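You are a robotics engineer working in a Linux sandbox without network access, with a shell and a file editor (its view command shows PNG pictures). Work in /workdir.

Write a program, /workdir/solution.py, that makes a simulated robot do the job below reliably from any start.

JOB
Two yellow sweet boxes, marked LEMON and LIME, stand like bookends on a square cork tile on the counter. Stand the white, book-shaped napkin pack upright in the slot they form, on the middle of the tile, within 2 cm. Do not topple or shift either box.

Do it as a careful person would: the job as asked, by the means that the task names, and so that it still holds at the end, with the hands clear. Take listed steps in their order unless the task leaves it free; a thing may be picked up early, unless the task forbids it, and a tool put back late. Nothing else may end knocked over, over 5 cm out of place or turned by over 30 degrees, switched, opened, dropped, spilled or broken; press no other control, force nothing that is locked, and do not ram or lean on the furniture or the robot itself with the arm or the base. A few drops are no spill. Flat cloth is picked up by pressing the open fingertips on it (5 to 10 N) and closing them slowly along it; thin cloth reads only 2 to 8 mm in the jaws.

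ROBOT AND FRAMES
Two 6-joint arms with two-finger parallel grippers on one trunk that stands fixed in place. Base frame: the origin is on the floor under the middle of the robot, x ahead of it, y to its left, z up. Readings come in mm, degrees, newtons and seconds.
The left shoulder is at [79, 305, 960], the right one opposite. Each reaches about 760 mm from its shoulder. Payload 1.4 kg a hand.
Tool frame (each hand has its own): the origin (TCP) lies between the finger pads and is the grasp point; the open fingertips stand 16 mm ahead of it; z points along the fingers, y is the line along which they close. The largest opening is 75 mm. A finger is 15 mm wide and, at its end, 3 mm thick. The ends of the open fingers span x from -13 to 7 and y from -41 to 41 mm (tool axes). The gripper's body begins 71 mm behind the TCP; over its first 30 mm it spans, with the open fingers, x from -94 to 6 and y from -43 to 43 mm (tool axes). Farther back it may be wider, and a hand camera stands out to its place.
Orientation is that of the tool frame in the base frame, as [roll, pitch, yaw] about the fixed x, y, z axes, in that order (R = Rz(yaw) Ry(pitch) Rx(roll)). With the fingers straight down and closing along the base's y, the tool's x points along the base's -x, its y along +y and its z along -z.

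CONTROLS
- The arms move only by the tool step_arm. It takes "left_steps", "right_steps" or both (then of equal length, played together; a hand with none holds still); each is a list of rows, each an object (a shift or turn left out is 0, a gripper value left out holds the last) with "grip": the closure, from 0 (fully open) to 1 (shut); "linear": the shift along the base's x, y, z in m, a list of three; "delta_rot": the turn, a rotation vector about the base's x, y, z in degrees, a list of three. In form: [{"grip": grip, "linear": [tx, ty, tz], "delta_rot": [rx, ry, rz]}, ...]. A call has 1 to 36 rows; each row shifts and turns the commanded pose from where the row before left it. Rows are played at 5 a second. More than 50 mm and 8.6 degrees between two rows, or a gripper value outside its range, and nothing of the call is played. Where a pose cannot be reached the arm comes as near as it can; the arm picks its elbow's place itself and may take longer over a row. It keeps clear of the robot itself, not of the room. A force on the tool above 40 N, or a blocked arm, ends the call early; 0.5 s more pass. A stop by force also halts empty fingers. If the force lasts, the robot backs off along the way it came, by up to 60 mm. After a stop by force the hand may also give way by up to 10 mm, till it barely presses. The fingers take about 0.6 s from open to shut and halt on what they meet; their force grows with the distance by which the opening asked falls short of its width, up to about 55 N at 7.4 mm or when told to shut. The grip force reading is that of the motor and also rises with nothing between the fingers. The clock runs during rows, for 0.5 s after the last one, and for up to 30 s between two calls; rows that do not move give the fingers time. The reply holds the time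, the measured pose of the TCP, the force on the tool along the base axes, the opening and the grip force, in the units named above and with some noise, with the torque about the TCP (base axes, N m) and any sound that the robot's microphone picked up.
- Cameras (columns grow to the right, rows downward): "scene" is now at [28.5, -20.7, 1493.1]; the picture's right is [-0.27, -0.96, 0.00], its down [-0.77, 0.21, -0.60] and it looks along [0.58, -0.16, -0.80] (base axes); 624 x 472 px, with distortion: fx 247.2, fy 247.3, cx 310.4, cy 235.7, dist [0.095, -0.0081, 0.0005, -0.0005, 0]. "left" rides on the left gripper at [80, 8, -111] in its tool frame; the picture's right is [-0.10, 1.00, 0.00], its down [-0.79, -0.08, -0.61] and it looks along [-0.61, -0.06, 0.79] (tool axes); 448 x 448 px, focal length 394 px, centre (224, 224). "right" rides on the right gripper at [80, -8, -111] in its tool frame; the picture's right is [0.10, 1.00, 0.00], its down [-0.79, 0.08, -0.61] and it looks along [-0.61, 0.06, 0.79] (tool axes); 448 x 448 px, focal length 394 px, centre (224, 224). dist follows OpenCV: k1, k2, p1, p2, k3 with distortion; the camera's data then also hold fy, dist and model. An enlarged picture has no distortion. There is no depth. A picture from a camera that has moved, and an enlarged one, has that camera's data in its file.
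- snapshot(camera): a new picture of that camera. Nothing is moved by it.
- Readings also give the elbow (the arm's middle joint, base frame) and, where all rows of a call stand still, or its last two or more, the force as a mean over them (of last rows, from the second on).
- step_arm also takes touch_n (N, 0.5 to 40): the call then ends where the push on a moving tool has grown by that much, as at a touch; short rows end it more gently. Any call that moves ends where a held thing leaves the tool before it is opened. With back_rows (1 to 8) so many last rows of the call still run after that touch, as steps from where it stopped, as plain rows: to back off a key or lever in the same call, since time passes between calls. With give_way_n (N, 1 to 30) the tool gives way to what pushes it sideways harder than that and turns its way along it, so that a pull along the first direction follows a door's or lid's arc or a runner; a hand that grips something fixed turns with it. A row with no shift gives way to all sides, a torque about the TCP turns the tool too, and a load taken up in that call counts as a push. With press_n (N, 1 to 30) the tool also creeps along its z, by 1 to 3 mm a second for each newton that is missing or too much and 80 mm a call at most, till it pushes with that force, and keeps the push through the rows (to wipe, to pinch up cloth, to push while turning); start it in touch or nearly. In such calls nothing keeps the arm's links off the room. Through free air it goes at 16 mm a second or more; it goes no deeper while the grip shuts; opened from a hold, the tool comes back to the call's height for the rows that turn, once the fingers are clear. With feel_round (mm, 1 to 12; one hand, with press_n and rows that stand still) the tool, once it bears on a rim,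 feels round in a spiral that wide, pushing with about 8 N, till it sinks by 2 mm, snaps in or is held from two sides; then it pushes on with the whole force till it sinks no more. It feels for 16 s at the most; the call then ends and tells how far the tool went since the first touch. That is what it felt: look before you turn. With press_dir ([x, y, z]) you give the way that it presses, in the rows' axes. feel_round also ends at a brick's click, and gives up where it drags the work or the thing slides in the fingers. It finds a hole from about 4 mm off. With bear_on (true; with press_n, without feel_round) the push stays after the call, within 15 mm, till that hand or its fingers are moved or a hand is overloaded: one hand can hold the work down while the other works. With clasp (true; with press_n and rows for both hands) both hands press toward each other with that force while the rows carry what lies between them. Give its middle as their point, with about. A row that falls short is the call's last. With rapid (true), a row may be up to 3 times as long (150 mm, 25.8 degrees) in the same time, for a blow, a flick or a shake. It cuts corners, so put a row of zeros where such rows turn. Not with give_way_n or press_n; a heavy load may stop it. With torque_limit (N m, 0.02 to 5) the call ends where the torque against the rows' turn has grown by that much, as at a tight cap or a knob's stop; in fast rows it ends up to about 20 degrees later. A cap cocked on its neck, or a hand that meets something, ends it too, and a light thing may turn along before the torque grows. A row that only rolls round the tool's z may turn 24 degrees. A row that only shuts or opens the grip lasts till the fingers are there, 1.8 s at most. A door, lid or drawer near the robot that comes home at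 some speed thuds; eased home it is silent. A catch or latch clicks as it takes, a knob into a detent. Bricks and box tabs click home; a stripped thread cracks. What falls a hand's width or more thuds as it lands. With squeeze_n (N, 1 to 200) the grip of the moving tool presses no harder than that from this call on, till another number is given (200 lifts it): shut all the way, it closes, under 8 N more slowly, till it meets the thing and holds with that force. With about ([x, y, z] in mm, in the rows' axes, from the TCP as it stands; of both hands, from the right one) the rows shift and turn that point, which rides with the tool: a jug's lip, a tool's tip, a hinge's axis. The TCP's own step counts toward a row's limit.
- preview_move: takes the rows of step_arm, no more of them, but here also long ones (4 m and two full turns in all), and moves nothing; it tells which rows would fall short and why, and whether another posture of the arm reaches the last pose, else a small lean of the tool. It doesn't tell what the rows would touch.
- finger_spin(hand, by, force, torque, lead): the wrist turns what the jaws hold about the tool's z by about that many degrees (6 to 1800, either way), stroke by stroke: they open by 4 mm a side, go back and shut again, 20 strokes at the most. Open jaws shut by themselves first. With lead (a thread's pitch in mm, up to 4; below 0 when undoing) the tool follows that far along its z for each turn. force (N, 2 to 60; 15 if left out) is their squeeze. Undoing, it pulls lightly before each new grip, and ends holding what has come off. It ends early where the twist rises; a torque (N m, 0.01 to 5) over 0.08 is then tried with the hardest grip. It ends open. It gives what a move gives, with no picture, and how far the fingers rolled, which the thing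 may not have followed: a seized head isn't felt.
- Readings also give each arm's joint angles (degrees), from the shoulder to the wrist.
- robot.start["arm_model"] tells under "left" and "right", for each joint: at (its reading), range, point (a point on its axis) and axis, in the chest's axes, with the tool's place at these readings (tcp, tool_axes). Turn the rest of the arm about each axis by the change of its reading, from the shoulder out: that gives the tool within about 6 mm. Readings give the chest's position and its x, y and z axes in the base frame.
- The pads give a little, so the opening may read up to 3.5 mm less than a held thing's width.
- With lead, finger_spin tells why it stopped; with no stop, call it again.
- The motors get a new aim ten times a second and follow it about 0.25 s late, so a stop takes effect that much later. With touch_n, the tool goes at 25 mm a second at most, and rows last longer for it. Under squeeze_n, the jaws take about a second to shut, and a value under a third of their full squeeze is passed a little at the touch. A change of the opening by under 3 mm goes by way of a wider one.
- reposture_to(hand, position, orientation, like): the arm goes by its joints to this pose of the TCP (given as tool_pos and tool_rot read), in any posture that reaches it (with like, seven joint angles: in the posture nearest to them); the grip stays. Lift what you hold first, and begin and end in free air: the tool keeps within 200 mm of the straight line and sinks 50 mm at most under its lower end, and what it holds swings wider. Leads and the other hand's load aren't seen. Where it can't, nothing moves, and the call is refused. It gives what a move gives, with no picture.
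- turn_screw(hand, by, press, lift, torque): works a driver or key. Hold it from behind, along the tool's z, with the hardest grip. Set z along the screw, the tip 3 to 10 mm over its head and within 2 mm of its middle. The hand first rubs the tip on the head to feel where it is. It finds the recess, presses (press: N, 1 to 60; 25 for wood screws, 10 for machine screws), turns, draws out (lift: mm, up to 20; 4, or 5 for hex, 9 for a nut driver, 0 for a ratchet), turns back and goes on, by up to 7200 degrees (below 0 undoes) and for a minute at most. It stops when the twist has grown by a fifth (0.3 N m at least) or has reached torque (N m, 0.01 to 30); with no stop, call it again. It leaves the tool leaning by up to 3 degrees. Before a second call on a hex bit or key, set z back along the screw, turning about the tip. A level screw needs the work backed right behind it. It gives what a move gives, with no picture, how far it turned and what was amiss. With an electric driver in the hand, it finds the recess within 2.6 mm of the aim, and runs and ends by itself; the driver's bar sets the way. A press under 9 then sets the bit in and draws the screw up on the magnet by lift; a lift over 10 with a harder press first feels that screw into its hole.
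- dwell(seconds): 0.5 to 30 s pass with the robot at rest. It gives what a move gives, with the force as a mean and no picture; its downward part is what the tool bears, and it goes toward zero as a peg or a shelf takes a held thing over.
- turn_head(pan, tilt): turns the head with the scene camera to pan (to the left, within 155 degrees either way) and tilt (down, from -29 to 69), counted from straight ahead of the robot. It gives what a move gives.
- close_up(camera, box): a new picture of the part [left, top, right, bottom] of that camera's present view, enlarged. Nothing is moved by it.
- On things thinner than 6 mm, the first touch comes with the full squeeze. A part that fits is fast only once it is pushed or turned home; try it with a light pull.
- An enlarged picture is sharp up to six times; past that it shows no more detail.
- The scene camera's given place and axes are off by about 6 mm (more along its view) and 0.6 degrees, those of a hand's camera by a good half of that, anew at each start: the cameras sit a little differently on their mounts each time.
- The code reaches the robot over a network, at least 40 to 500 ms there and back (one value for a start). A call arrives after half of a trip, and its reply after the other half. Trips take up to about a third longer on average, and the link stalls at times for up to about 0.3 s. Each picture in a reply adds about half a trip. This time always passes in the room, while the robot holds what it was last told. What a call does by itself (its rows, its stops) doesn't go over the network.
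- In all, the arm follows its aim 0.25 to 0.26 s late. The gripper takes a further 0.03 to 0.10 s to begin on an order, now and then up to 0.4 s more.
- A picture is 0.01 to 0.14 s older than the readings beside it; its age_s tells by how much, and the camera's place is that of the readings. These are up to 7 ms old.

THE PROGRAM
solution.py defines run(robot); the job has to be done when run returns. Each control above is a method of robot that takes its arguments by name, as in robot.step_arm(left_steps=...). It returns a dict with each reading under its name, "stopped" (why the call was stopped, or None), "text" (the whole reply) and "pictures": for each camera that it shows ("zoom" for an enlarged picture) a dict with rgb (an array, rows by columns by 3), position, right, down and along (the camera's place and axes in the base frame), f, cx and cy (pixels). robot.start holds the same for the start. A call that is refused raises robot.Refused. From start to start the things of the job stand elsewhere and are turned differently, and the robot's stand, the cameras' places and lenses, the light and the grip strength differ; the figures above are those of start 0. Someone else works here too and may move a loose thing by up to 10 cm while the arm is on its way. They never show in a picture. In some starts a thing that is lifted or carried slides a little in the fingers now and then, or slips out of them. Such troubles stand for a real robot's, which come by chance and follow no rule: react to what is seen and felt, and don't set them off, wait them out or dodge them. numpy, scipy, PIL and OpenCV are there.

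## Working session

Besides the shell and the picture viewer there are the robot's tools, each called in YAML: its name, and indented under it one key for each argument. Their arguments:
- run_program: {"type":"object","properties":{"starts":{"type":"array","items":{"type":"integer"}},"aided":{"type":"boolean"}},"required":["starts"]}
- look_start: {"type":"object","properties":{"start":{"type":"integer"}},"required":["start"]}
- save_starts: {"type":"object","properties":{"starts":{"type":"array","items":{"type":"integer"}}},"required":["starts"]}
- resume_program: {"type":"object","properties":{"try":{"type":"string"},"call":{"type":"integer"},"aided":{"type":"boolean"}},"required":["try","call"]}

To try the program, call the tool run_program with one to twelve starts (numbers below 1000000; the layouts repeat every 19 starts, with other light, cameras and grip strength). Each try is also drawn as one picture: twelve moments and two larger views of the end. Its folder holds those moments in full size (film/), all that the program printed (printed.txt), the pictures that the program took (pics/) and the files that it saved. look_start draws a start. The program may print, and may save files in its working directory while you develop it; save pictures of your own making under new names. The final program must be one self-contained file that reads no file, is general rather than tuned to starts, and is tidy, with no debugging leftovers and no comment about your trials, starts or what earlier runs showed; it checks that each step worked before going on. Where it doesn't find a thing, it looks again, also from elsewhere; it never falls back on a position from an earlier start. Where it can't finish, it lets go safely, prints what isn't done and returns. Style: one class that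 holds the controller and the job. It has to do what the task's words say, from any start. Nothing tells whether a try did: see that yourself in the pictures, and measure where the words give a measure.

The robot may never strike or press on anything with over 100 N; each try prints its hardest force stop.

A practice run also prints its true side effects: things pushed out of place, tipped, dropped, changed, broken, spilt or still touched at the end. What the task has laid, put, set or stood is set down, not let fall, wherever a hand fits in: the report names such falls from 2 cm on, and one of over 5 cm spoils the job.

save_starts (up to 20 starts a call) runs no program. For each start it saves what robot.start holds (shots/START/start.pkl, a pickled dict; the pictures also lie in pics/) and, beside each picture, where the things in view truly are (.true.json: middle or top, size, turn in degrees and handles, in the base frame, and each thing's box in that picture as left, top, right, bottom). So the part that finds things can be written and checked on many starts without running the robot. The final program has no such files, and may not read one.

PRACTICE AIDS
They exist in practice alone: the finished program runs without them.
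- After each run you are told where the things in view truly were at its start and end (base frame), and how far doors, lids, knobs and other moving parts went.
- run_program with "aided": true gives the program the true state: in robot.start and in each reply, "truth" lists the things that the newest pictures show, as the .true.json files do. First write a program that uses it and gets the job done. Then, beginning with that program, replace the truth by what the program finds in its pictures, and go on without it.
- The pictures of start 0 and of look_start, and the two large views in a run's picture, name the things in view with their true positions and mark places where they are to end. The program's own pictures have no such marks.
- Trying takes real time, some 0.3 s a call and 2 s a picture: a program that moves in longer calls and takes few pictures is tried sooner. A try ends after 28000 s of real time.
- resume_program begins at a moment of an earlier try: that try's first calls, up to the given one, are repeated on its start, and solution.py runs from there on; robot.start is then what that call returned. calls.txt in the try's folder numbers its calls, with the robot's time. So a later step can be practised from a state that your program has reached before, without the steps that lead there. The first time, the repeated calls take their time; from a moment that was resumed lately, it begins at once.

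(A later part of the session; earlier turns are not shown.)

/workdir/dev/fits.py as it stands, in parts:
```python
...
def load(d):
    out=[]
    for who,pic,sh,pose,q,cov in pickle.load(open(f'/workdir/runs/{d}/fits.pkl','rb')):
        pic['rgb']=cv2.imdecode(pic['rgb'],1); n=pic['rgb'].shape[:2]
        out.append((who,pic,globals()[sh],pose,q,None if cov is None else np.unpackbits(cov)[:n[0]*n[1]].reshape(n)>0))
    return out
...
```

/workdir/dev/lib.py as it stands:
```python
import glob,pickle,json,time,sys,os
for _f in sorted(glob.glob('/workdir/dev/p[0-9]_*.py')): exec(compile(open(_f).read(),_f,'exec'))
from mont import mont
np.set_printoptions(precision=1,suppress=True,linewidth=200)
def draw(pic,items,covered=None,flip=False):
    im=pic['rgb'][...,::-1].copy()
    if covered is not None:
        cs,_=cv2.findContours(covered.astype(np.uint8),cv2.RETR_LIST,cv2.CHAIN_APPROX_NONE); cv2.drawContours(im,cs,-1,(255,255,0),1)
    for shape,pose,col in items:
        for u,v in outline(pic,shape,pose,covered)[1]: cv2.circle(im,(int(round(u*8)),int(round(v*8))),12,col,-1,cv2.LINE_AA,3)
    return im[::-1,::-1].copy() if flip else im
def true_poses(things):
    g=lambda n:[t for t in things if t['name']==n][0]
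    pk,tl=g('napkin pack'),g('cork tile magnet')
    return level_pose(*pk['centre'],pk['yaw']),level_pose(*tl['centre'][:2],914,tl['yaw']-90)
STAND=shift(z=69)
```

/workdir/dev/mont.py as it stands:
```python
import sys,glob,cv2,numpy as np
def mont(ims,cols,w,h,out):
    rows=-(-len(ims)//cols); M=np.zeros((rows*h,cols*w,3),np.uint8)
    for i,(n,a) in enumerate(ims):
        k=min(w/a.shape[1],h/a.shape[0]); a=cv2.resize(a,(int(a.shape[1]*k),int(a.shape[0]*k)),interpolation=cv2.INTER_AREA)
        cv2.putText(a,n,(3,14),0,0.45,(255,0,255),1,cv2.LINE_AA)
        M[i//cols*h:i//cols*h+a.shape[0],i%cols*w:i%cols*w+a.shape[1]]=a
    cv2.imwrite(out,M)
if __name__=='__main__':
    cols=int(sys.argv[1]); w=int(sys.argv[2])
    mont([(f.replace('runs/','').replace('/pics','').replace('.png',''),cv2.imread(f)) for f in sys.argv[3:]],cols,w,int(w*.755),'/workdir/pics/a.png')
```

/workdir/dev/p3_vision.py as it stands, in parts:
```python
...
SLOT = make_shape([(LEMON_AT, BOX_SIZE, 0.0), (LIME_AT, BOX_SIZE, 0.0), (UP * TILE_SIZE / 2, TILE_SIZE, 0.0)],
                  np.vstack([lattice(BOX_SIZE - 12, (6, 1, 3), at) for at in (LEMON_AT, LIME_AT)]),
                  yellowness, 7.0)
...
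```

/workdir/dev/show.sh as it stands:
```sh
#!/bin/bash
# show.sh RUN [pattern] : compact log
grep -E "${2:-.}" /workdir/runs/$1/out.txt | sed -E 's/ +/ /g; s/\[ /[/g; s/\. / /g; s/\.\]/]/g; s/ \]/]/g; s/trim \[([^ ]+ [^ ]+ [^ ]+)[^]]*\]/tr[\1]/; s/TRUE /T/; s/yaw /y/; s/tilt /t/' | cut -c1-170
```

```bash
cd /workdir/dev; cat p5_plan.py; cat mock.py; cat summ.py
```

```text
# ---------------------------------------------------------------- planning
# A cost is a rough chance of mishap in per cent; at BLOCKED something touches
# or is out of reach.  A grasp is the tool's pose in the pack's frame.

Move = namedtuple("Move", "cost hand grasp source route target final")
BLOCKED = 100.0
REGRASP_COST = 3.0
TRAVEL_COST, HEIGHT_COST, OVERHANG_COST = 0.004, 0.06, 0.08
CARRY_HEIGHT, ENTRY_HEIGHT = 40.0, 30.0
SEARCH_MARGIN = 20.0
LOOK_BACKS = (100.0, 60.0)
PACK_BALL = 10.0
PACK_BALLS = lattice(PACK_SIZE - 2 * PACK_BALL, (3, 2, 4))
PARKED = {hand: tool_pose(205.0, 345.0 * side, 1045.0, 18.0 * side, 38.0) for hand, side in SIDES.items()}


def box_gap(points, centre, size):
    beyond = np.abs(points - centre) - np.asarray(size) / 2
    return np.linalg.norm(np.maximum(beyond, 0), axis=-1) + np.minimum(beyond.max(-1), 0)


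def danger(gap, scale):
    gap = gap / scale
    return BLOCKED * (np.exp(-np.maximum(gap, 0)) - np.minimum(gap, 0)) + 1.5 * np.exp(-np.maximum(gap, 0) / 6)


def room_gaps(room, points, radii):
    """Least gaps of some balls to the boxes and tile, to the counter and to the clutter."""
    local = carry_points(inverse(room.slot), points)
    cells = np.rint((points - GRID_CORNER) / CELL).astype(int).clip(0, np.array(GRID_SHAPE) - 1)
    gaps = (np.min([box_gap(local, centre, size) for centre, size, _ in SLOT.blocks], 0),
            points[..., 2] - COUNTER_Z, room.clutter[tuple(np.moveaxis(cells, -1, 0))])
    return np.stack([(gap - radii).min(-1) for gap in gaps], -1)


def path_cost(room, hand, error, path, grasp=None, keep_off=None, margin=0.0):
    """Cost of paths of the tool or, with a grasp, of the held pack.

    keep_off is the pose and size of one more block to avoid; margin widens the arm.
    """
    tool = path if grasp is None else path @ grasp
    balls = arm_balls(hand, tool)
    other_arm = box_gap(balls, (60.0, -345.0 * SIDES[hand], 1100.0), (400.0, 170.0, 500.0))
    trunk = np.minimum(box_gap(balls, UP * 480, (240.0, 800.0, 980.0)), box_gap(balls, UP * 800, (160.0, 160.0, 1600.0)))
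    dangers = [danger(room_gaps(room, balls, BALL_RADII + margin), np.array([3.0, 5.0, 9.0])),
               danger((np.minimum(other_arm, trunk) - BALL_RADII).min(-1, keepdims=True), 5.0),
               danger(joints_for(hand, tool, error)[1][..., None], 2.2)]
    exposure = np.full(path.shape[:-2], TRAVEL_COST)
    if keep_off is not None:
        gap = box_gap(carry_points(inverse(keep_off[0]), balls), 0.0, keep_off[1]) - BALL_RADII
        dangers.append(danger(gap.min(-1, keepdims=True), 9.0))
    if grasp is not None:
        gaps = room_gaps(room, carry_points(path, PACK_BALLS), PACK_BALL)
        dangers.append(danger(gaps, np.array([3.5, 7.0, 9.0])))
        exposure += (HEIGHT_COST * ramp(gaps[..., 1], CARRY_HEIGHT, 100.0)
                     + OVERHANG_COST * ramp(path[..., 0, 3] - room.edge, 50.0, 10.0))
    dangers = np.concatenate(dangers, -1)
    return ((dangers.max(-2) + 0.3 * dangers.mean(-2)).sum(-1)
            + (strides(path) * (exposure[..., 1:] + exposure[..., :-1]) / 2).sum(-1))


def strides(path):
    """Lengths of a path's steps; a turn counts as the way of a point 150 mm off its axis."""
    change = np.diff(path[..., :3, :], axis=-3) * [106.0, 106.0, 106.0, 1.0]
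    return np.linalg.norm(change, axis=(-2, -1))


def thinned(path, stride):
    """The poses of a path that lie about a stride apart, without the first and with the last."""
    way = np.cumsum(strides(path))
    marks = np.linspace(0, way[-1], int(way[-1] / stride) + 2)[1:-1]
    return path[np.unique(np.append(np.abs(way - marks[:, None]).argmin(1) + 1, len(way)))]


def find_route(room, hand, error, start, end, grasp=None, keep_off=None, margin=0.0):
    """A cheap path between two poses with level y axes, by way of two points that are searched at random."""
    ends = np.array([[*pose[:3, 3], heading_of(pose[:3, 1]) - 90.0, heading_of(pose[2, 2::-2] * [1, -1])]
                     for pose in (start, end)])
    ends[1, 3:] = ends[0, 3:] + wrap(ends[1, 3:] - ends[0, 3:])
    weights = np.maximum(1 - np.abs(np.linspace(0, 3, 25)[:, None] - np.arange(4)), 0)
    spread = np.outer([0, 1, 1, 0], (110, 110, 70, 25, 15) if grasp is None else (130, 130, 50, 25, 0))
    random = np.random.default_rng(0)
    best = np.linspace(*ends, 4)[None]
    for count, width in ((220, 1.0), (110, 0.5), (80, 0.25), (60, 0.12), (50, 0.06)):
        change = random.normal(size=(count, 4, 5)) + random.normal(size=(count, 1, 5))
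        change *= 0.7 * width * spread * (random.random((count, 1, 5)) < 0.6)
        tries = np.concatenate([best, best[random.integers(len(best), size=count)] + change])
        x, y, z, heading, tip = np.moveaxis(weights @ tries, -1, 0)
        paths = level_pose(x, y, z, heading) @ turn(1, tip)
        costs = path_cost(room, hand, error, paths, grasp, keep_off, margin)
        best = tries[np.argsort(costs)[:count // 20]]
    return costs.min(), paths[costs.argmin()]


def viewpoint(room, hand, error, pack, like):
    """A free tool pose from which the hand's camera sees the slot, with the joints near those of another pose."""
    heading, pitch, aside, rise, distance = np.random.default_rng(0).uniform(
        (-90, 35, -10, 20, 260), (90, 58, 10, 29, 360), (2000, 5)).T
    seen_at = shift(*CAMERA_AT) @ turn(1, -rise) @ turn(0, aside) @ shift(z=distance)
    tools = tool_pose(*room.slot[:3, 3] + 40 * UP, heading, pitch) @ shift(*-seen_at[:, :3, 3].T)
    unlike = np.abs(arm_joints(hand, tools)[0] - arm_joints(hand, like)[0]).sum(-1)
    costs = path_cost(room, hand, error, tools[:, None], None, (pack, PACK_SIZE), SEARCH_MARGIN)
    return tools[np.argmin(costs + 0.03 * unlike)]


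def grasp_at(pitch):
    """A grasp across the thickness, near the top; a level hand grips higher, to keep its camera off the counter."""
    return tool_pose(-15.0, 0.0, PACK_SIZE[2] / 2 - np.interp(pitch, (72, 80), (42, 34)), 0.0, pitch)


def approach(packs, grasp):
    """The tool's path to resting packs, from where it first looks at them."""
    return packs[..., None, :, :] @ shift(x=-np.array([*LOOK_BACKS, 0.0])) @ grasp


def ways_out(packs, grasp):
    """The tool's paths from packs that it lets go: backward, slanting or upward."""
    ends = np.array([[-85.0, 0.0, 25.0], [-65.0, 0.0, 65.0], [-15.0, 0.0, 90.0]])
    return packs[..., None, None, :, :] @ pose_of(np.linspace(0, ends, 3, axis=1), np.eye(3)) @ grasp


def visit_cost(room, hand, error, packs, grasp):
    reach = joints_for(hand, packs @ grasp, error)[1] > 0
    costs = np.full(reach.shape, np.inf)
    costs[reach] = path_cost(room, hand, error, approach(packs[reach], grasp))
    return costs


def ways_in(room, inside):
    """Straight paths of the pack that end over the tile's middle, and what each costs for being askew."""
    skews = np.array([0.0, -6.0, 6.0, -12.0, 12.0, -18.0, 18.0, 90.0])
    offsets = [(0, 0, 0)] if inside else [(-135, 0, 0), (130, 0, 0), (0, 0, 75)]
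    paths = [room.slot @ shift(*np.linspace(offset, 0, 7).T) @ level_pose(0, SLOT_MIDDLE, ENTRY_HEIGHT, skew) @ ON_TILE @ face
             for skew in skews for face in EITHER_FACE for offset in offsets]
    return np.array(paths), np.repeat(np.minimum(0.4 * np.abs(skews), 12.0), 2 * len(offsets))


def lowered(pack):
    """The pose in which the pack meets the counter straight below."""
    return shift(z=COUNTER_Z - carry_points(pack, corners(PACK_SIZE))[:, 2].min()) @ pack


def can_leave(room, hand, error, pack, grasp):
    """Whether the pack would stand safely in a pose on the counter, and could be taken from there again."""
    gaps = room_gaps(room, carry_points(pack, PACK_BALLS), PACK_BALL)
    return (lean_of(pack) < 5 and pack[0, 3] > room.edge + 60 and gaps[::2].min() > 25
            and visit_cost(room, hand, error, pack[None], grasp)[0] < 8)


def resting_spots(room, rest):
    """Poses all over the counter where the pack may be left for a while, and what each costs."""
    x, y, heading = np.array(list(product(room.edge + np.arange(70.0, 300.0, 30.0), np.arange(-320.0, 330.0, 40.0),
                                          np.arange(0.0, 180.0 if rest is STANDING else 360.0, 15.0)))).T
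    spots = level_pose(x, y, COUNTER_Z, heading) @ rest
    gaps = room_gaps(room, carry_points(spots, PACK_BALLS), PACK_BALL)
    costs = danger(gaps[:, ::2], 16.0).sum(-1) + danger(x - room.edge, 16.0)
    return spots[costs < 10], costs[costs < 10] - costs.min()


def plan_move(room, errors, pack):
    """The next carry: into the slot, or to a spot where the pack can be taken anew.  None if there is none."""
    upright = lean_of(pack) < 45
    grasps = [grasp_at(pitch) for pitch in np.arange(45.0, 81.0, 5.0)]
    if not upright:
        grasps = [grasp @ roll for grasp in grasps + [grasp_at(p) for p in (95.0, 115.0, 135.0)] for roll in EITHER_FACE]
    holds = list(product(SIDES, grasps))
    ways, skew_costs = ways_in(room, np.hypot(*(pack - room.slot)[:2, 3]) < 80)
    spots, spot_costs = (np.concatenate(part) for part in zip(
        *(resting_spots(room, rest) for rest in (STANDING, ON_SIDE)[:1 if upright else 2])))

    def visits(packs):
        return np.array([visit_cost(room, hand, errors[hand], packs, grasp) for hand, grasp in holds])

    def cheapest(source, ends, end_costs, tries):
        """Carries from a resting pose, tried in the order of their promise; gives (move, index of its end)."""
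        picks = visits(source @ EITHER_FACE)
        promise = picks.min(1)[:, None] + end_costs + TRAVEL_COST * np.linalg.norm((ends - source)[:, :3, 3], axis=-1)
        for _ in range(tries):
            hold, end = np.unravel_index(promise.argmin(), promise.shape)
            if promise[hold, end] >= BLOCKED:
                return
            (hand, grasp), start = holds[hold], source @ EITHER_FACE[picks[hold].argmin()]
            cost, route = find_route(room, hand, errors[hand], shift(z=CARRY_HEIGHT) @ start, ends[end], grasp)
            yield Move(cost + picks[hold].min() + end_costs[hold, end], hand, grasp, start, route, None, False), end
            alike = np.linalg.norm((ends - ends[end])[:, :3, 3], axis=-1) < 50
            promise[np.ix_([other == hand for other, _ in holds], alike)] += 0.5 * min(cost, 40.0)
            promise[hold, end] = np.inf

    targets = shift(z=-ENTRY_HEIGHT) @ ways[:, -1]
    placing = skew_costs + [path_cost(room, hand, errors[hand], ways, grasp)
                            + path_cost(room, hand, errors[hand], ways_out(targets, grasp)).min(-1)
                            for hand, grasp in holds]

    def direct_moves(source, tries):
        return [move._replace(target=targets[way], final=True)
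                for move, way in cheapest(source, ways[:, 0], placing, tries)]

    stops = (spots[:, None] @ EITHER_FACE).reshape(-1, 4, 4)
    leaving = visits(stops)
    taking = leaving.reshape(len(holds), -1, 2).min(-1) + spot_costs + REGRASP_COST
    leaving += TRAVEL_COST * np.linalg.norm((stops - room.slot)[:, :2, 3], axis=-1)
    to_go = [(taking + placing.min(1)[:, None]).min(0).repeat(2)]
    for _ in range(3):
        to_go.append((taking + (leaving + to_go[-1]).min(1)[:, None] + 10.0).min(0).repeat(2))
    moves = direct_moves(pack, 6)
    for move, stop in cheapest(pack, shift(z=CARRY_HEIGHT) @ stops, leaving + np.min(to_go, 0), 3):
        if all(move.cost < other.cost for other in moves):
            hoped = [stage[stop] for stage in to_go]
            onward = [REGRASP_COST + spot_costs[stop // 2] + other.cost for other in direct_moves(stops[stop], 3)]
            moves.append(move._replace(cost=move.cost - min(hoped) + min(onward + [min(hoped[1:]) + 20.0]), target=stops[stop]))
    return min((move for move in moves if move.cost < BLOCKED), key=lambda move: move.cost, default=None)
"""Kinematic stand-in with perfect vision: exercises the control flow only."""
import lib
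from lib import *
from t_plan import layout,tell
class Mock:
    class Refused(Exception): pass
    def __init__(s,n,events=(),pack=None):
        s.room,s.P=layout(n); s.P=s.P if pack is None else pack
        s.T={h:tool_pose(295,370*k,885,0,0) for h,k in SIDES.items()}; s.w={h:75. for h in SIDES}; s.G=None; s.ev=list(events); s.n=0; s.held=0; s.worst=np.full(4,999.)
        s.pic=pickle.load(open('/workdir/shots/0/start.pkl','rb'))['pictures']['scene']; s.start=s.rep(); s.slid=0.
    def rep(s,stop=None):
        s.n+=1; r={'stopped':stop,'pictures':{k:s.pic for k in('scene','left','right','zoom')}}
        for h in SIDES: r.update({h+'_tool_pos':list(s.T[h][:3,3]),h+'_tool_rot':list(Rotation.from_matrix(s.T[h][:3,:3]).as_euler('xyz',degrees=True)),h+'_width':s.w[h]})
        return r
    def snapshot(s,**k): return s.rep()
    close_up=turn_head=snapshot
    def drop(s):
        z=carry_points(s.P,corners(PACK_SIZE))[:,2].min()-914-(16 if np.hypot(*(s.P-s.room.slot)[:2,3])<80 else 0); s.P=shift(z=-z)@s.P; return z
    def step_arm(s,left_steps=None,right_steps=None,press_n=None,press_dir=None):
        h='left' if left_steps else 'right'; rows=left_steps or right_steps; assert 0<len(rows)<=36; json.dumps(rows)
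        for r in rows:
            d=np.array(r.get('linear',[0,0,0]))*1000; w=np.array(r.get('delta_rot',[0,0,0.])); assert np.linalg.norm(d)<=50 and np.linalg.norm(w)<=8.6
            T=s.T[h]=pose_of(s.T[h][:3,3]+d,Rotation.from_rotvec(w,degrees=True).as_matrix()@s.T[h][:3,:3])
            if s.G is not None: s.P=T@inverse(s.G)
            if r.get('grip')==1:
                ok=np.linalg.norm((T-s.P)[:3,3])<60; s.w[h]=48. if ok else 0.; s.G=inverse(s.P)@T if ok else None; s.held=0
            elif 'grip' in r:
                s.w[h]=75.*(1-r['grip'])
                if s.G is not None: s.G=None; z=s.drop(); assert abs(z)<3,z
            if s.n>6: s.worst=np.minimum(s.worst,np.r_[room_gaps(s.room,arm_balls(h,T),BALL_RADII),arm_joints(h,T)[1]])
        if press_n and s.G is not None: s.T[h]=shift(z=-s.drop())@s.T[h]
        if s.G is not None:
            s.held+=1
            if s.ev and s.ev[0][0]!='move' and s.ev[0][1]==s.held:
                e=s.ev.pop(0)
                if e[0]=='slide': s.P=shift(z=-e[2])@s.P; s.G=inverse(s.P)@s.T[h]; s.slid=e[2]
                if e[0]=='slip': s.G=None; s.w[h]=0.; s.drop()
                if e[0]=='stop': return s.rep('force')
        return s.rep()
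def trial(n,events=(),pack=None):
    m=Mock(n,events,pack); S=m.room.slot
    def fs(pic,shape,place,mean,cov,*a,**k):
        if shape is PACK and len(mean)>6 and m.ev and m.ev[0][0]=='move': m.P=shift(*m.ev.pop(0)[1:])@m.P; return Fit(.2,place(mean),mean,cov)
        return Fit(.9,place(mean),mean,cov)
    def sb(*a): d=m.slid; m.slid=0.; return d
    def pm(room,*a):
        mv=plan_move(room,*a); t=mv and tell(room,mv)
        if t!=out[-1]: out.append(t)
        return mv
    out=[n]; lib.fit_shape=fs; lib.slid_by=sb; lib.plan_move=pm; lib.counter_edge=lambda *a:m.room.edge; lib.clutter_field=lambda *a:m.room.clutter; lib.print=out.append
    NapkinJob.find_slot=lambda s:(Fit(.9,S,np.r_[S[:2,3],heading_of(S[:3,0]),0,0,0],None),m.pic); NapkinJob.find_pack=lambda s,*a:m.P
    NapkinJob(m).run(); print(*out,m.n,m.worst.round(),sep=' | ')
if __name__=='__main__':
    trial(2,[('move',30,-60),('slide',2,30),('slip',3)]); trial(4,[('stop',9),('slide',10,20)]); trial(15,[('slip',12)])
import sys,glob,re
for d in sorted(sum((glob.glob(f'/workdir/runs/{a}*') for a in sys.argv[1:]),[]),key=lambda d:(d.split('_')[0],int(d.split('start')[1]))):
    L=open(d+'/out.txt').read().split('\n'); s=int(d.split('start')[1]); o=[]
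    for l in L:
        l=l.strip()
        if l.startswith('PLAN'):
            m=re.search(r'cost (\S+) (\w)\w+ (p\d+) final (\w).* hd (\S+) .*zmax (\S+)',l); t='P(%s %s %s %s hd%s z%s)'%m.groups() if m else 'P(None)'
            if o and o[-1].startswith('P('): o[-1]=t
            else: o.append(t)
        elif l.startswith('FIT'):
            m=re.search(r'FIT\[(\d+)\] (\S+) (\S+) q(\S+)',l)
            if float(m[4])<0.72 and m[2]!='fit_in_slot' or m[2]=='fit_in_slot' and float(m[4])>0.62: o.append(f'[{m[1]}]{m[2][-7:]}:{m[3][0]}{m[4]}')
        elif l.startswith('slid') and abs(float(l.split()[1]))>4: o.append(l)
        elif l.startswith('route cost') and float(l.split()[2])>12: o.append(l[:15])
        elif l.startswith('!!') and l not in o[-1:]: o.append(l)
    print(f'{s}/{s%19}:',' '.join(o))
```

```bash
cd /workdir; dev/show.sh 009_start100 | sed -n '/PICK/,$p' | cut -c1-160; ls runs/009_start100 runs/009_start100/film; cat runs/009_start100/printed.txt
```

```text
PICK
 route cost 1.9 len 148
 #13 t31 r n5 [348.3 6.2 1005.9] lag [-1.2 -3.9 -1.2] tr[0 0 0] F [-0 -5 -0] w 75.1 T[458 7 983] y-180.0 t0 
 FIT[5] sight PACK q0.86 n64 [0.5 1.3 -1.4 2 -1.9 -4.6 -0.3 0.1 -3.1 -0.2 2.9 1.3 -2.9 0 -0.1]
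 #15 t33 r n3 [383.5 8.3 1009] lag [-3.5 -2.1 0] tr[0 0 0] F [-4 -5 -2] w 75.1 T[458 7 983] y-180.0 t0 
 FIT[6] sight PACK q0.86 n64 [0.8 1.2 -1.2 2.1 -1.8 -4.7 -0.8 0 -3.8 -0.6 2.4 1.8 2.2 -1.1 0.2]
 #17 t35 r n1 [389.7 7.2 1011.2] lag [-2.5 -1.4 2.2] tr[0 0 0] F [-1 -2 -0] w 75.1 T[458 7 983] y-180.0 t0 
 #18 t37 r n5 [449.5 8.6 1011.3] lag [-3.3 0.2 0.8] tr[0 0 0] F [-5 -5 -2] w 75.1 T[458 7 983] y-180.0 t0 
 #19 t38 r n1 [452.5 7.5 1011.7] lag [-3.3 -0.8 2] tr[3 -0.1 -0.8] F [-4 -3 -1] w 75.1 T[458 7 983] y-180.0 t0 
 #20 t40 r n2 [453 8 1010.9] lag [-2.8 -0.3 1.2] tr[3 -0.1 -0.8] F [-4 -3 -1] w 47.3 T[458 6 983] y180.0 t0 
 believed [461.6 6.4 983] grasp [-14.8 0 27.4] T[458 6 983] y180.0 t0
CARRY
 #21 t41 r n2 [452.5 8.7 1046.9] lag [-4.2 -0.7 -3.3] tr[3 -0.1 -0.8] F [-6 -8 -7] w 47.3 T[458 6 1019] y180.0 t1 
 slid 7.5
 FIT[7] check_grasp PACK q0.82 n44 [-3 -1.9 -1.2 0.2 0.3 0.2]
 #23 t43 r n1 [452.5 8.6 1053.7] lag [-4.2 -0.8 -4] tr[3 -0.1 -0.8] F [-3 -5 -4] w 47.3 T[458 6 1026] y180.0 t1 
 slid 0.5
 FIT[8] check_grasp PACK q0.84 n43 [-3.2 -1.5 -1.2 0.2 0.3 0.1]
 believed [460.7 6.7 1018.2] grasp [-14.8 0 34.9] T[458 6 1026] y180.0 t1
CARRY
 #25 t46 r n7 [497.6 -14.2 1056.4] lag [-3.6 -1 -3.8] tr[3 -0.1 -0.8] F [-6 -4 -6] w 47.3 T[503 -12 1026] y-145.0 t1 
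 slid 0.5
 FIT[9] check_grasp PACK q0.82 n45 [-2.5 -1 3.8 0.2 0.8 0]
 #27 t49 r n4 [502.3 -37.7 1063] lag [-2.6 -1 -4.3] tr[3 -0.1 -0.8] F [-9 -2 -5] w 47.3 T[507 -32 1032] y-119.0 t2 
 slid 0.0
 FIT[10] check_grasp PACK q0.80 n44 [-2.2 -0.8 -1.1 0.1 0.5 0.1]
 believed [507.7 -25.1 1023.7] grasp [-14.8 0 34.9] T[508 -32 1032] y-119.0 t2
CHECK_SLOT
 FIT[11] sight SLOT q0.00 n5 [0.8 1.3 -1.3 3.1 -1.8 -4.1 0.1 1.7 -3.8 -0.7 -0.6 0.7 0.3 -0.1 -0.1]
 FIT[12] fit_on_counter SLOT q0.78 n211 [447.5 -137.9 61.8 -3.9 -0.2 -0.4]
#31 t53 r n1 [503.5 -35.7 1064.3] lag [-1.1 -0.2 -7.6] tr[2.7 1 3.7] F [2 1 1] w 47.3 T[509 -30 1032] y-118.0 t1 
#32 t54 r n1 [502.3 -36.3 1063] lag [-1 -0 -12.3] tr[1.3 0.2 7.2] F [10 4 4] w 47.3 T[508 -30 1031] y-119.0 t1 
#33 t55 r n1 [501.8 -36.7 1063.4] lag [-1.1 -0.2 -16.6] tr[1 0 11.8] F [3 1 -0] w 47.3 T[508 -31 1031] y-119.0 t1 
#34 t56 r n1 [502.8 -36.3 1068.6] lag [-0.3 -0 -15.6] tr[1.2 0.2 16.1] F [-0 0 -4] w 47.3 T[509 -30 1037] y-119.0 t0 
CARRY
 #35 t58 r n5 [470.5 -93.5 1072.6] lag [-1.6 -0.1 -10.4] tr[1.2 0.2 16.1] F [9 3 4] w 47.3 T[476 -87 1041] y-119.0 t0 
 slid 0.5
 FIT[13] check_grasp PACK q0.80 n44 [-2.2 -0.8 -1.2 0.3 0.4 0.1]
 #37 t61 r n5 [443.6 -148.6 1074.8] lag [2.1 1.8 -7.2] tr[1.2 0.2 16.1] F [3 2 0] w 47.3 T[450 -142 1045] y-119.0 t1 
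 slid 0.5
 FIT[14] check_grasp PACK q0.81 n44 [-1.6 -0.7 -0.5 0.5 -0.2 0]
 believed [451.4 -136 1038] grasp [-14.8 0 34.9] T[450 -142 1045] y-119.0 t1
SET_DOWN
 #39 t63 r n2 [440.4 -150.1 1052] lag [-1.1 0.3 -8.9] tr[1.2 0.2 16.1] F [4 1 2] w 47.3 T[446 -144 1021] y-119.0 t0 
 #40 t66 r n9 [441.1 -149.5 1029.2] lag [-0.4 0.9 -31.7] tr[1.2 0.2 16.1] F [4 0 3] w 47.3 T[447 -143 999] y-119.0 t1 
 #41 t68 r n3 [440.6 -149.5 1029.2] lag [-0.9 0.9 -31.7] tr[1.2 0.2 16.1] F [4 1 4] w 47.3 T[447 -143 999] y-119.0 t1 
 believed [448.4 -136.7 992.6] grasp [-14.8 0 34.9] T[447 -143 999] y-119.0 t1
LET_GO
 #42 t69 r n2 [440.8 -149.3 1028.7] lag [-0.7 1.1 3.5] tr[1.2 0.2 0] F [2 2 1] w 75.0 T[448 -142 999] y-119.0 t0 
 #43 t72 r n9 [432.3 -162.8 1123.6] lag [-0.1 0.9 5.3] tr[1.2 0.2 0] F [-4 0 -5] w 75.0 T[448 -142 999] y-119.0 t0 
WITHDRAW
 route cost 3.2 len 376
 #44 t76 r n13 [216.3 -342.9 1048.8] lag [3 -0 8.6] tr[0 0 0] F [3 2 1] w 75.0 T[448 -142 999] y-119.0 t0 
SURVEY
 FIT[15] fit_on_counter SLOT q0.73 n246 [446.6 -137.3 61.8 -3.3 0.3 -0.3]
 FIT[16] fit_in_slot PACK q0.93 n65 [-2.8 -6.1 -0.9 0 -0.1 0.2]
 white 0.77
runs/009_start100:
calls.txt
film
film.png
fits.pkl
out.txt
pics
plan12.pkl
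plan8.pkl
printed.txt
solution.py

runs/009_start100/film:
00_0s.png
01_7s.png
02_10s.png
03_31s.png
04_37s.png
05_43s.png
06_49s.png
07_54s.png
08_61s.png
09_76s.png
10_78s.png
11_79s.png
Done: the pack stands 7 mm from the middle of the tile.
```

View /workdir/runs/009_start100/film.png

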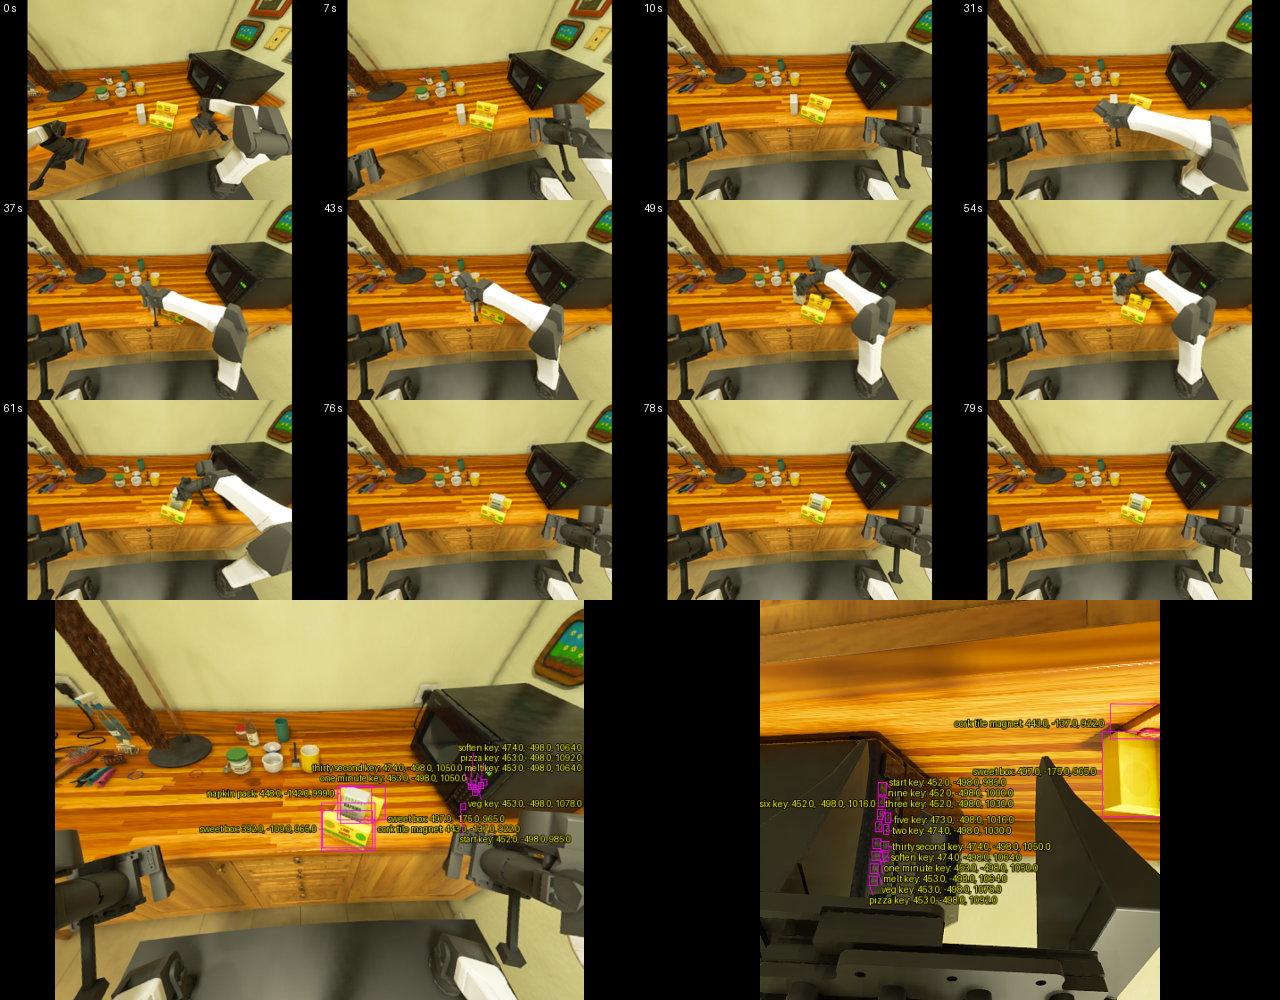

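```bash
cd /workdir; dev/show.sh 009_start100 | sed -n '1,/PICK/p' | cut -c1-170; ls runs/009_start100/pics | head -60; cat dev/lib.py; cat dev/t_plan.py; cat dev/fits.py
```

```text
#1 t3 l n10 [203.9 343.5 1045.6] lag [-1.1 -1.5 0.6] tr[0 0 0] F [-1 2 3] w 74.9 T[458 7 983] y-180.0 t0 
#2 t4 l n2 [203.8 343.4 1045.7] lag [-1.2 -1.6 0.7] tr[0 0 0] F [-0 3 2] w 74.9 T[458 7 983] y-180.0 t0 
#3 t7 r n10 [205 -343.9 1046.3] lag [-0 1.1 1.3] tr[0 0 0] F [-0 -3 4] w 75.1 T[458 7 983] y-180.0 t0 
#4 t8 r n2 [205 -343.9 1046.4] lag [-0 1.1 1.4] tr[0 0 0] F [-1 -2 2] w 75.1 T[458 7 983] y-180.0 t0 
WITHDRAW
SURVEY
 FIT[0] fit_on_counter SLOT q0.89 n246 [445.1 -137.2 62.1 -2.4 -0.4 -0.1]
 FIT[1] fit_in_slot PACK q0.59 n43 [1.3 61.2 0.1 -0.3 -0.2 -0.1]
 white 0.00
 FIT[2] fit_on_counter PACK q0.93 n88 [462.3 8 0.2 -3.7 0.1 -0.2]
 white 0.88
PLAN slot [445.1 -137.2] 62 edge 345.05871374911993 pack [462.3 8 983] 0 cost 10.4 right p50 final True to [447.3 -138.4 999] hd 62 via [508 -23.4 1029] zmax 46
CALIBRATE
 route cost 2.2 len 267
 #9 t20 r n10 [390.2 -258.4 1034.8] lag [-2.4 -1.1 -1.6] tr[0 0 0] F [-4 1 -5] w 75.1 T[458 7 983] y-180.0 t0 
 FIT[3] sight SLOT q0.76 n233 [0.5 -0.1 -0.6 2.4 -2.1 -4 -1.3 -0.1 -0.8 3.4 0.8 0.8 -0 0 -0.1]
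 route cost 1.6 len 220
 #11 t24 r n8 [297.7 -108.5 1065.5] lag [1.5 0.6 -1.3] tr[0 0 0] F [0 -0 -1] w 75.1 T[458 7 983] y-180.0 t0 
 FIT[4] sight SLOT q0.82 n219 [0.5 1.1 -1.3 1.9 -1.9 -4.5 -0.4 0.1 -3.3 0.1 2.9 1.5 -0.1 -0.1 -0.2]
PLAN slot [445.1 -137.2] 62 edge 345.05871374911993 pack [462.3 8 983] 0 cost 10.3 right p50 final True to [447.3 -138.4 999] hd 62 via [508 -23.4 1029] zmax 46
PICK
000_left.json
000_left.png
000_right.json
000_right.png
000_scene.json
000_scene.png
007_scene.json
007_scene.png
008_zoom.json
008_zoom.png
009_zoom.json
009_zoom.png
012_right.json
012_right.png
014_right.json
014_right.png
017_right.json
017_right.png
019_right.json
019_right.png
026_right.json
026_right.png
029_right.json
029_right.png
031_right.json
031_right.png
034_right.json
034_right.png
035_right.json
035_right.png
036_zoom.json
036_zoom.png
043_right.json
043_right.png
046_right.json
046_right.png
056_scene.json
056_scene.png
057_zoom.json
057_zoom.png
import glob,pickle,json,time,sys,os
for _f in sorted(glob.glob('/workdir/dev/p[0-9]_*.py')): exec(compile(open(_f).read(),_f,'exec'))
from mont import mont
np.set_printoptions(precision=1,suppress=True,linewidth=200)
def draw(pic,items,covered=None,flip=False):
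    im=pic['rgb'][...,::-1].copy()
    if covered is not None:
        cs,_=cv2.findContours(covered.astype(np.uint8),cv2.RETR_LIST,cv2.CHAIN_APPROX_NONE); cv2.drawContours(im,cs,-1,(255,255,0),1)
    for shape,pose,col in items:
        for u,v in outline(pic,shape,pose,covered)[1]: cv2.circle(im,(int(round(u*8)),int(round(v*8))),12,col,-1,cv2.LINE_AA,3)
    return im[::-1,::-1].copy() if flip else im
def true_poses(things):
    g=lambda n:[t for t in things if t['name']==n][0]
    pk,tl=g('napkin pack'),g('cork tile magnet')
    return level_pose(*pk['centre'],pk['yaw']),level_pose(*tl['centre'][:2],914,tl['yaw']-90)
STAND=shift(z=69)
from lib import *
OFF={0:0,1:-50,2:0,3:-50,4:0,5:0,6:0,7:0,8:0,9:100,10:50,11:0,12:0,13:50,14:-50,15:0,16:50,17:100,18:0}
def layout(s):
    T=json.load(open(f'/workdir/shots/{s}/pics/000_scene.true.json')); T=T['things'] if isinstance(T,dict) else T
    P,S=true_poses(T); my=([t['centre'][1] for t in T if t['name'].endswith('key')] or [-498])[0]
    pts=GRID_CORNER+CELL*np.moveaxis(np.indices(GRID_SHAPE),0,-1); x,y,z=np.moveaxis(pts,-1,0)
    f=((x>428+OFF[s])&(y<my+4)&(z<1190))|((x>740+OFF[s])&(y>my+480)&(z<1010))
    return Room(S,347.+OFF[s],distance_transform_edt(~f,CELL)),P
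def tell(room,m):
    e=(inverse(room.slot)@m.route[-1])[:3,3]; T=m.target@m.grasp
    return f"{m.cost:5.1f} {m.hand[0]} p{np.degrees(np.arccos(-m.grasp[2,2])):.0f} "+(f"FINAL hd {heading_of(m.target[:3,0]):.0f} skew {wrap(heading_of((inverse(room.slot)@m.target)[:3,0]),180):.0f} {'above' if e[2]>150 else 'near' if m.route[-1][0,3]<room.slot[0,3] else 'far'}" if m.final else f"stage {m.target[:3,3].round()} hd {heading_of(m.target[:3,1])-90:.0f}")+f" room {arm_joints(m.hand,T)[1]:.0f} zmax {m.route[:,2,3].max()-983:.0f} xmin {m.route[:,0,3].min()-room.edge:.0f}"
if __name__=='__main__':
  for s in map(int,sys.argv[1:] or range(19)):
    room,P=layout(s); out=[]
    for k in range(4):
        t=time.time(); m=plan_move(room,{h:np.zeros(12) for h in SIDES},P)
        if m is None: out.append('NONE'); break
        out.append(tell(room,m)+f' {time.time()-t:.1f}s'); P=m.target
        if m.final: break
    print(s,' | '.join(out))
from lib import *
def load(d):
    out=[]
    for who,pic,sh,pose,q,cov in pickle.load(open(f'/workdir/runs/{d}/fits.pkl','rb')):
        pic['rgb']=cv2.imdecode(pic['rgb'],1); n=pic['rgb'].shape[:2]
        out.append((who,pic,globals()[sh],pose,q,None if cov is None else np.unpackbits(cov)[:n[0]*n[1]].reshape(n)>0))
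    return out
if __name__=='__main__':
    cols,w=int(sys.argv[1]),int(sys.argv[2]); ims=[]
    for a in sys.argv[3:]:
        d,_,idx=a.partition(':'); F=load(d)
        for i in (eval('['+idx+']') if idx else range(len(F))):
            who,pic,sh,pose,q,cov=F[i]; ims.append((f'{d[9:]}[{i}] {who} {q:.2f}',draw(pic,[(sh,pose,(255,0,0))],cov,pic['rgb'].shape[1]==448)))
    mont(ims,cols,w,int(w*.85),'/workdir/pics/a.png')
```

```bash
cd /workdir/dev; cat > /tmp/c.py <<'E'
import sys; sys.path.insert(0,'/workdir/dev')
from lib import *
from fits import load
F=load('009_start100')
ims=[]
for i in (0,12,15):
    who,pic,sh,pose,q,cov=F[i]
    im=draw(pic,[(SLOT,F[0][3],(255,0,0))])
    print(im.shape)
    h=im.shape[0]
    ims.append((f'{i}',im[h//6:h*5//6,h//6:h*5//6]))
mont(ims,3,520,520,'/workdir/pics/a.png')
E
python /tmp/c.py
```

```text
(471, 624, 3)
(471, 624, 3)
(471, 624, 3)
```

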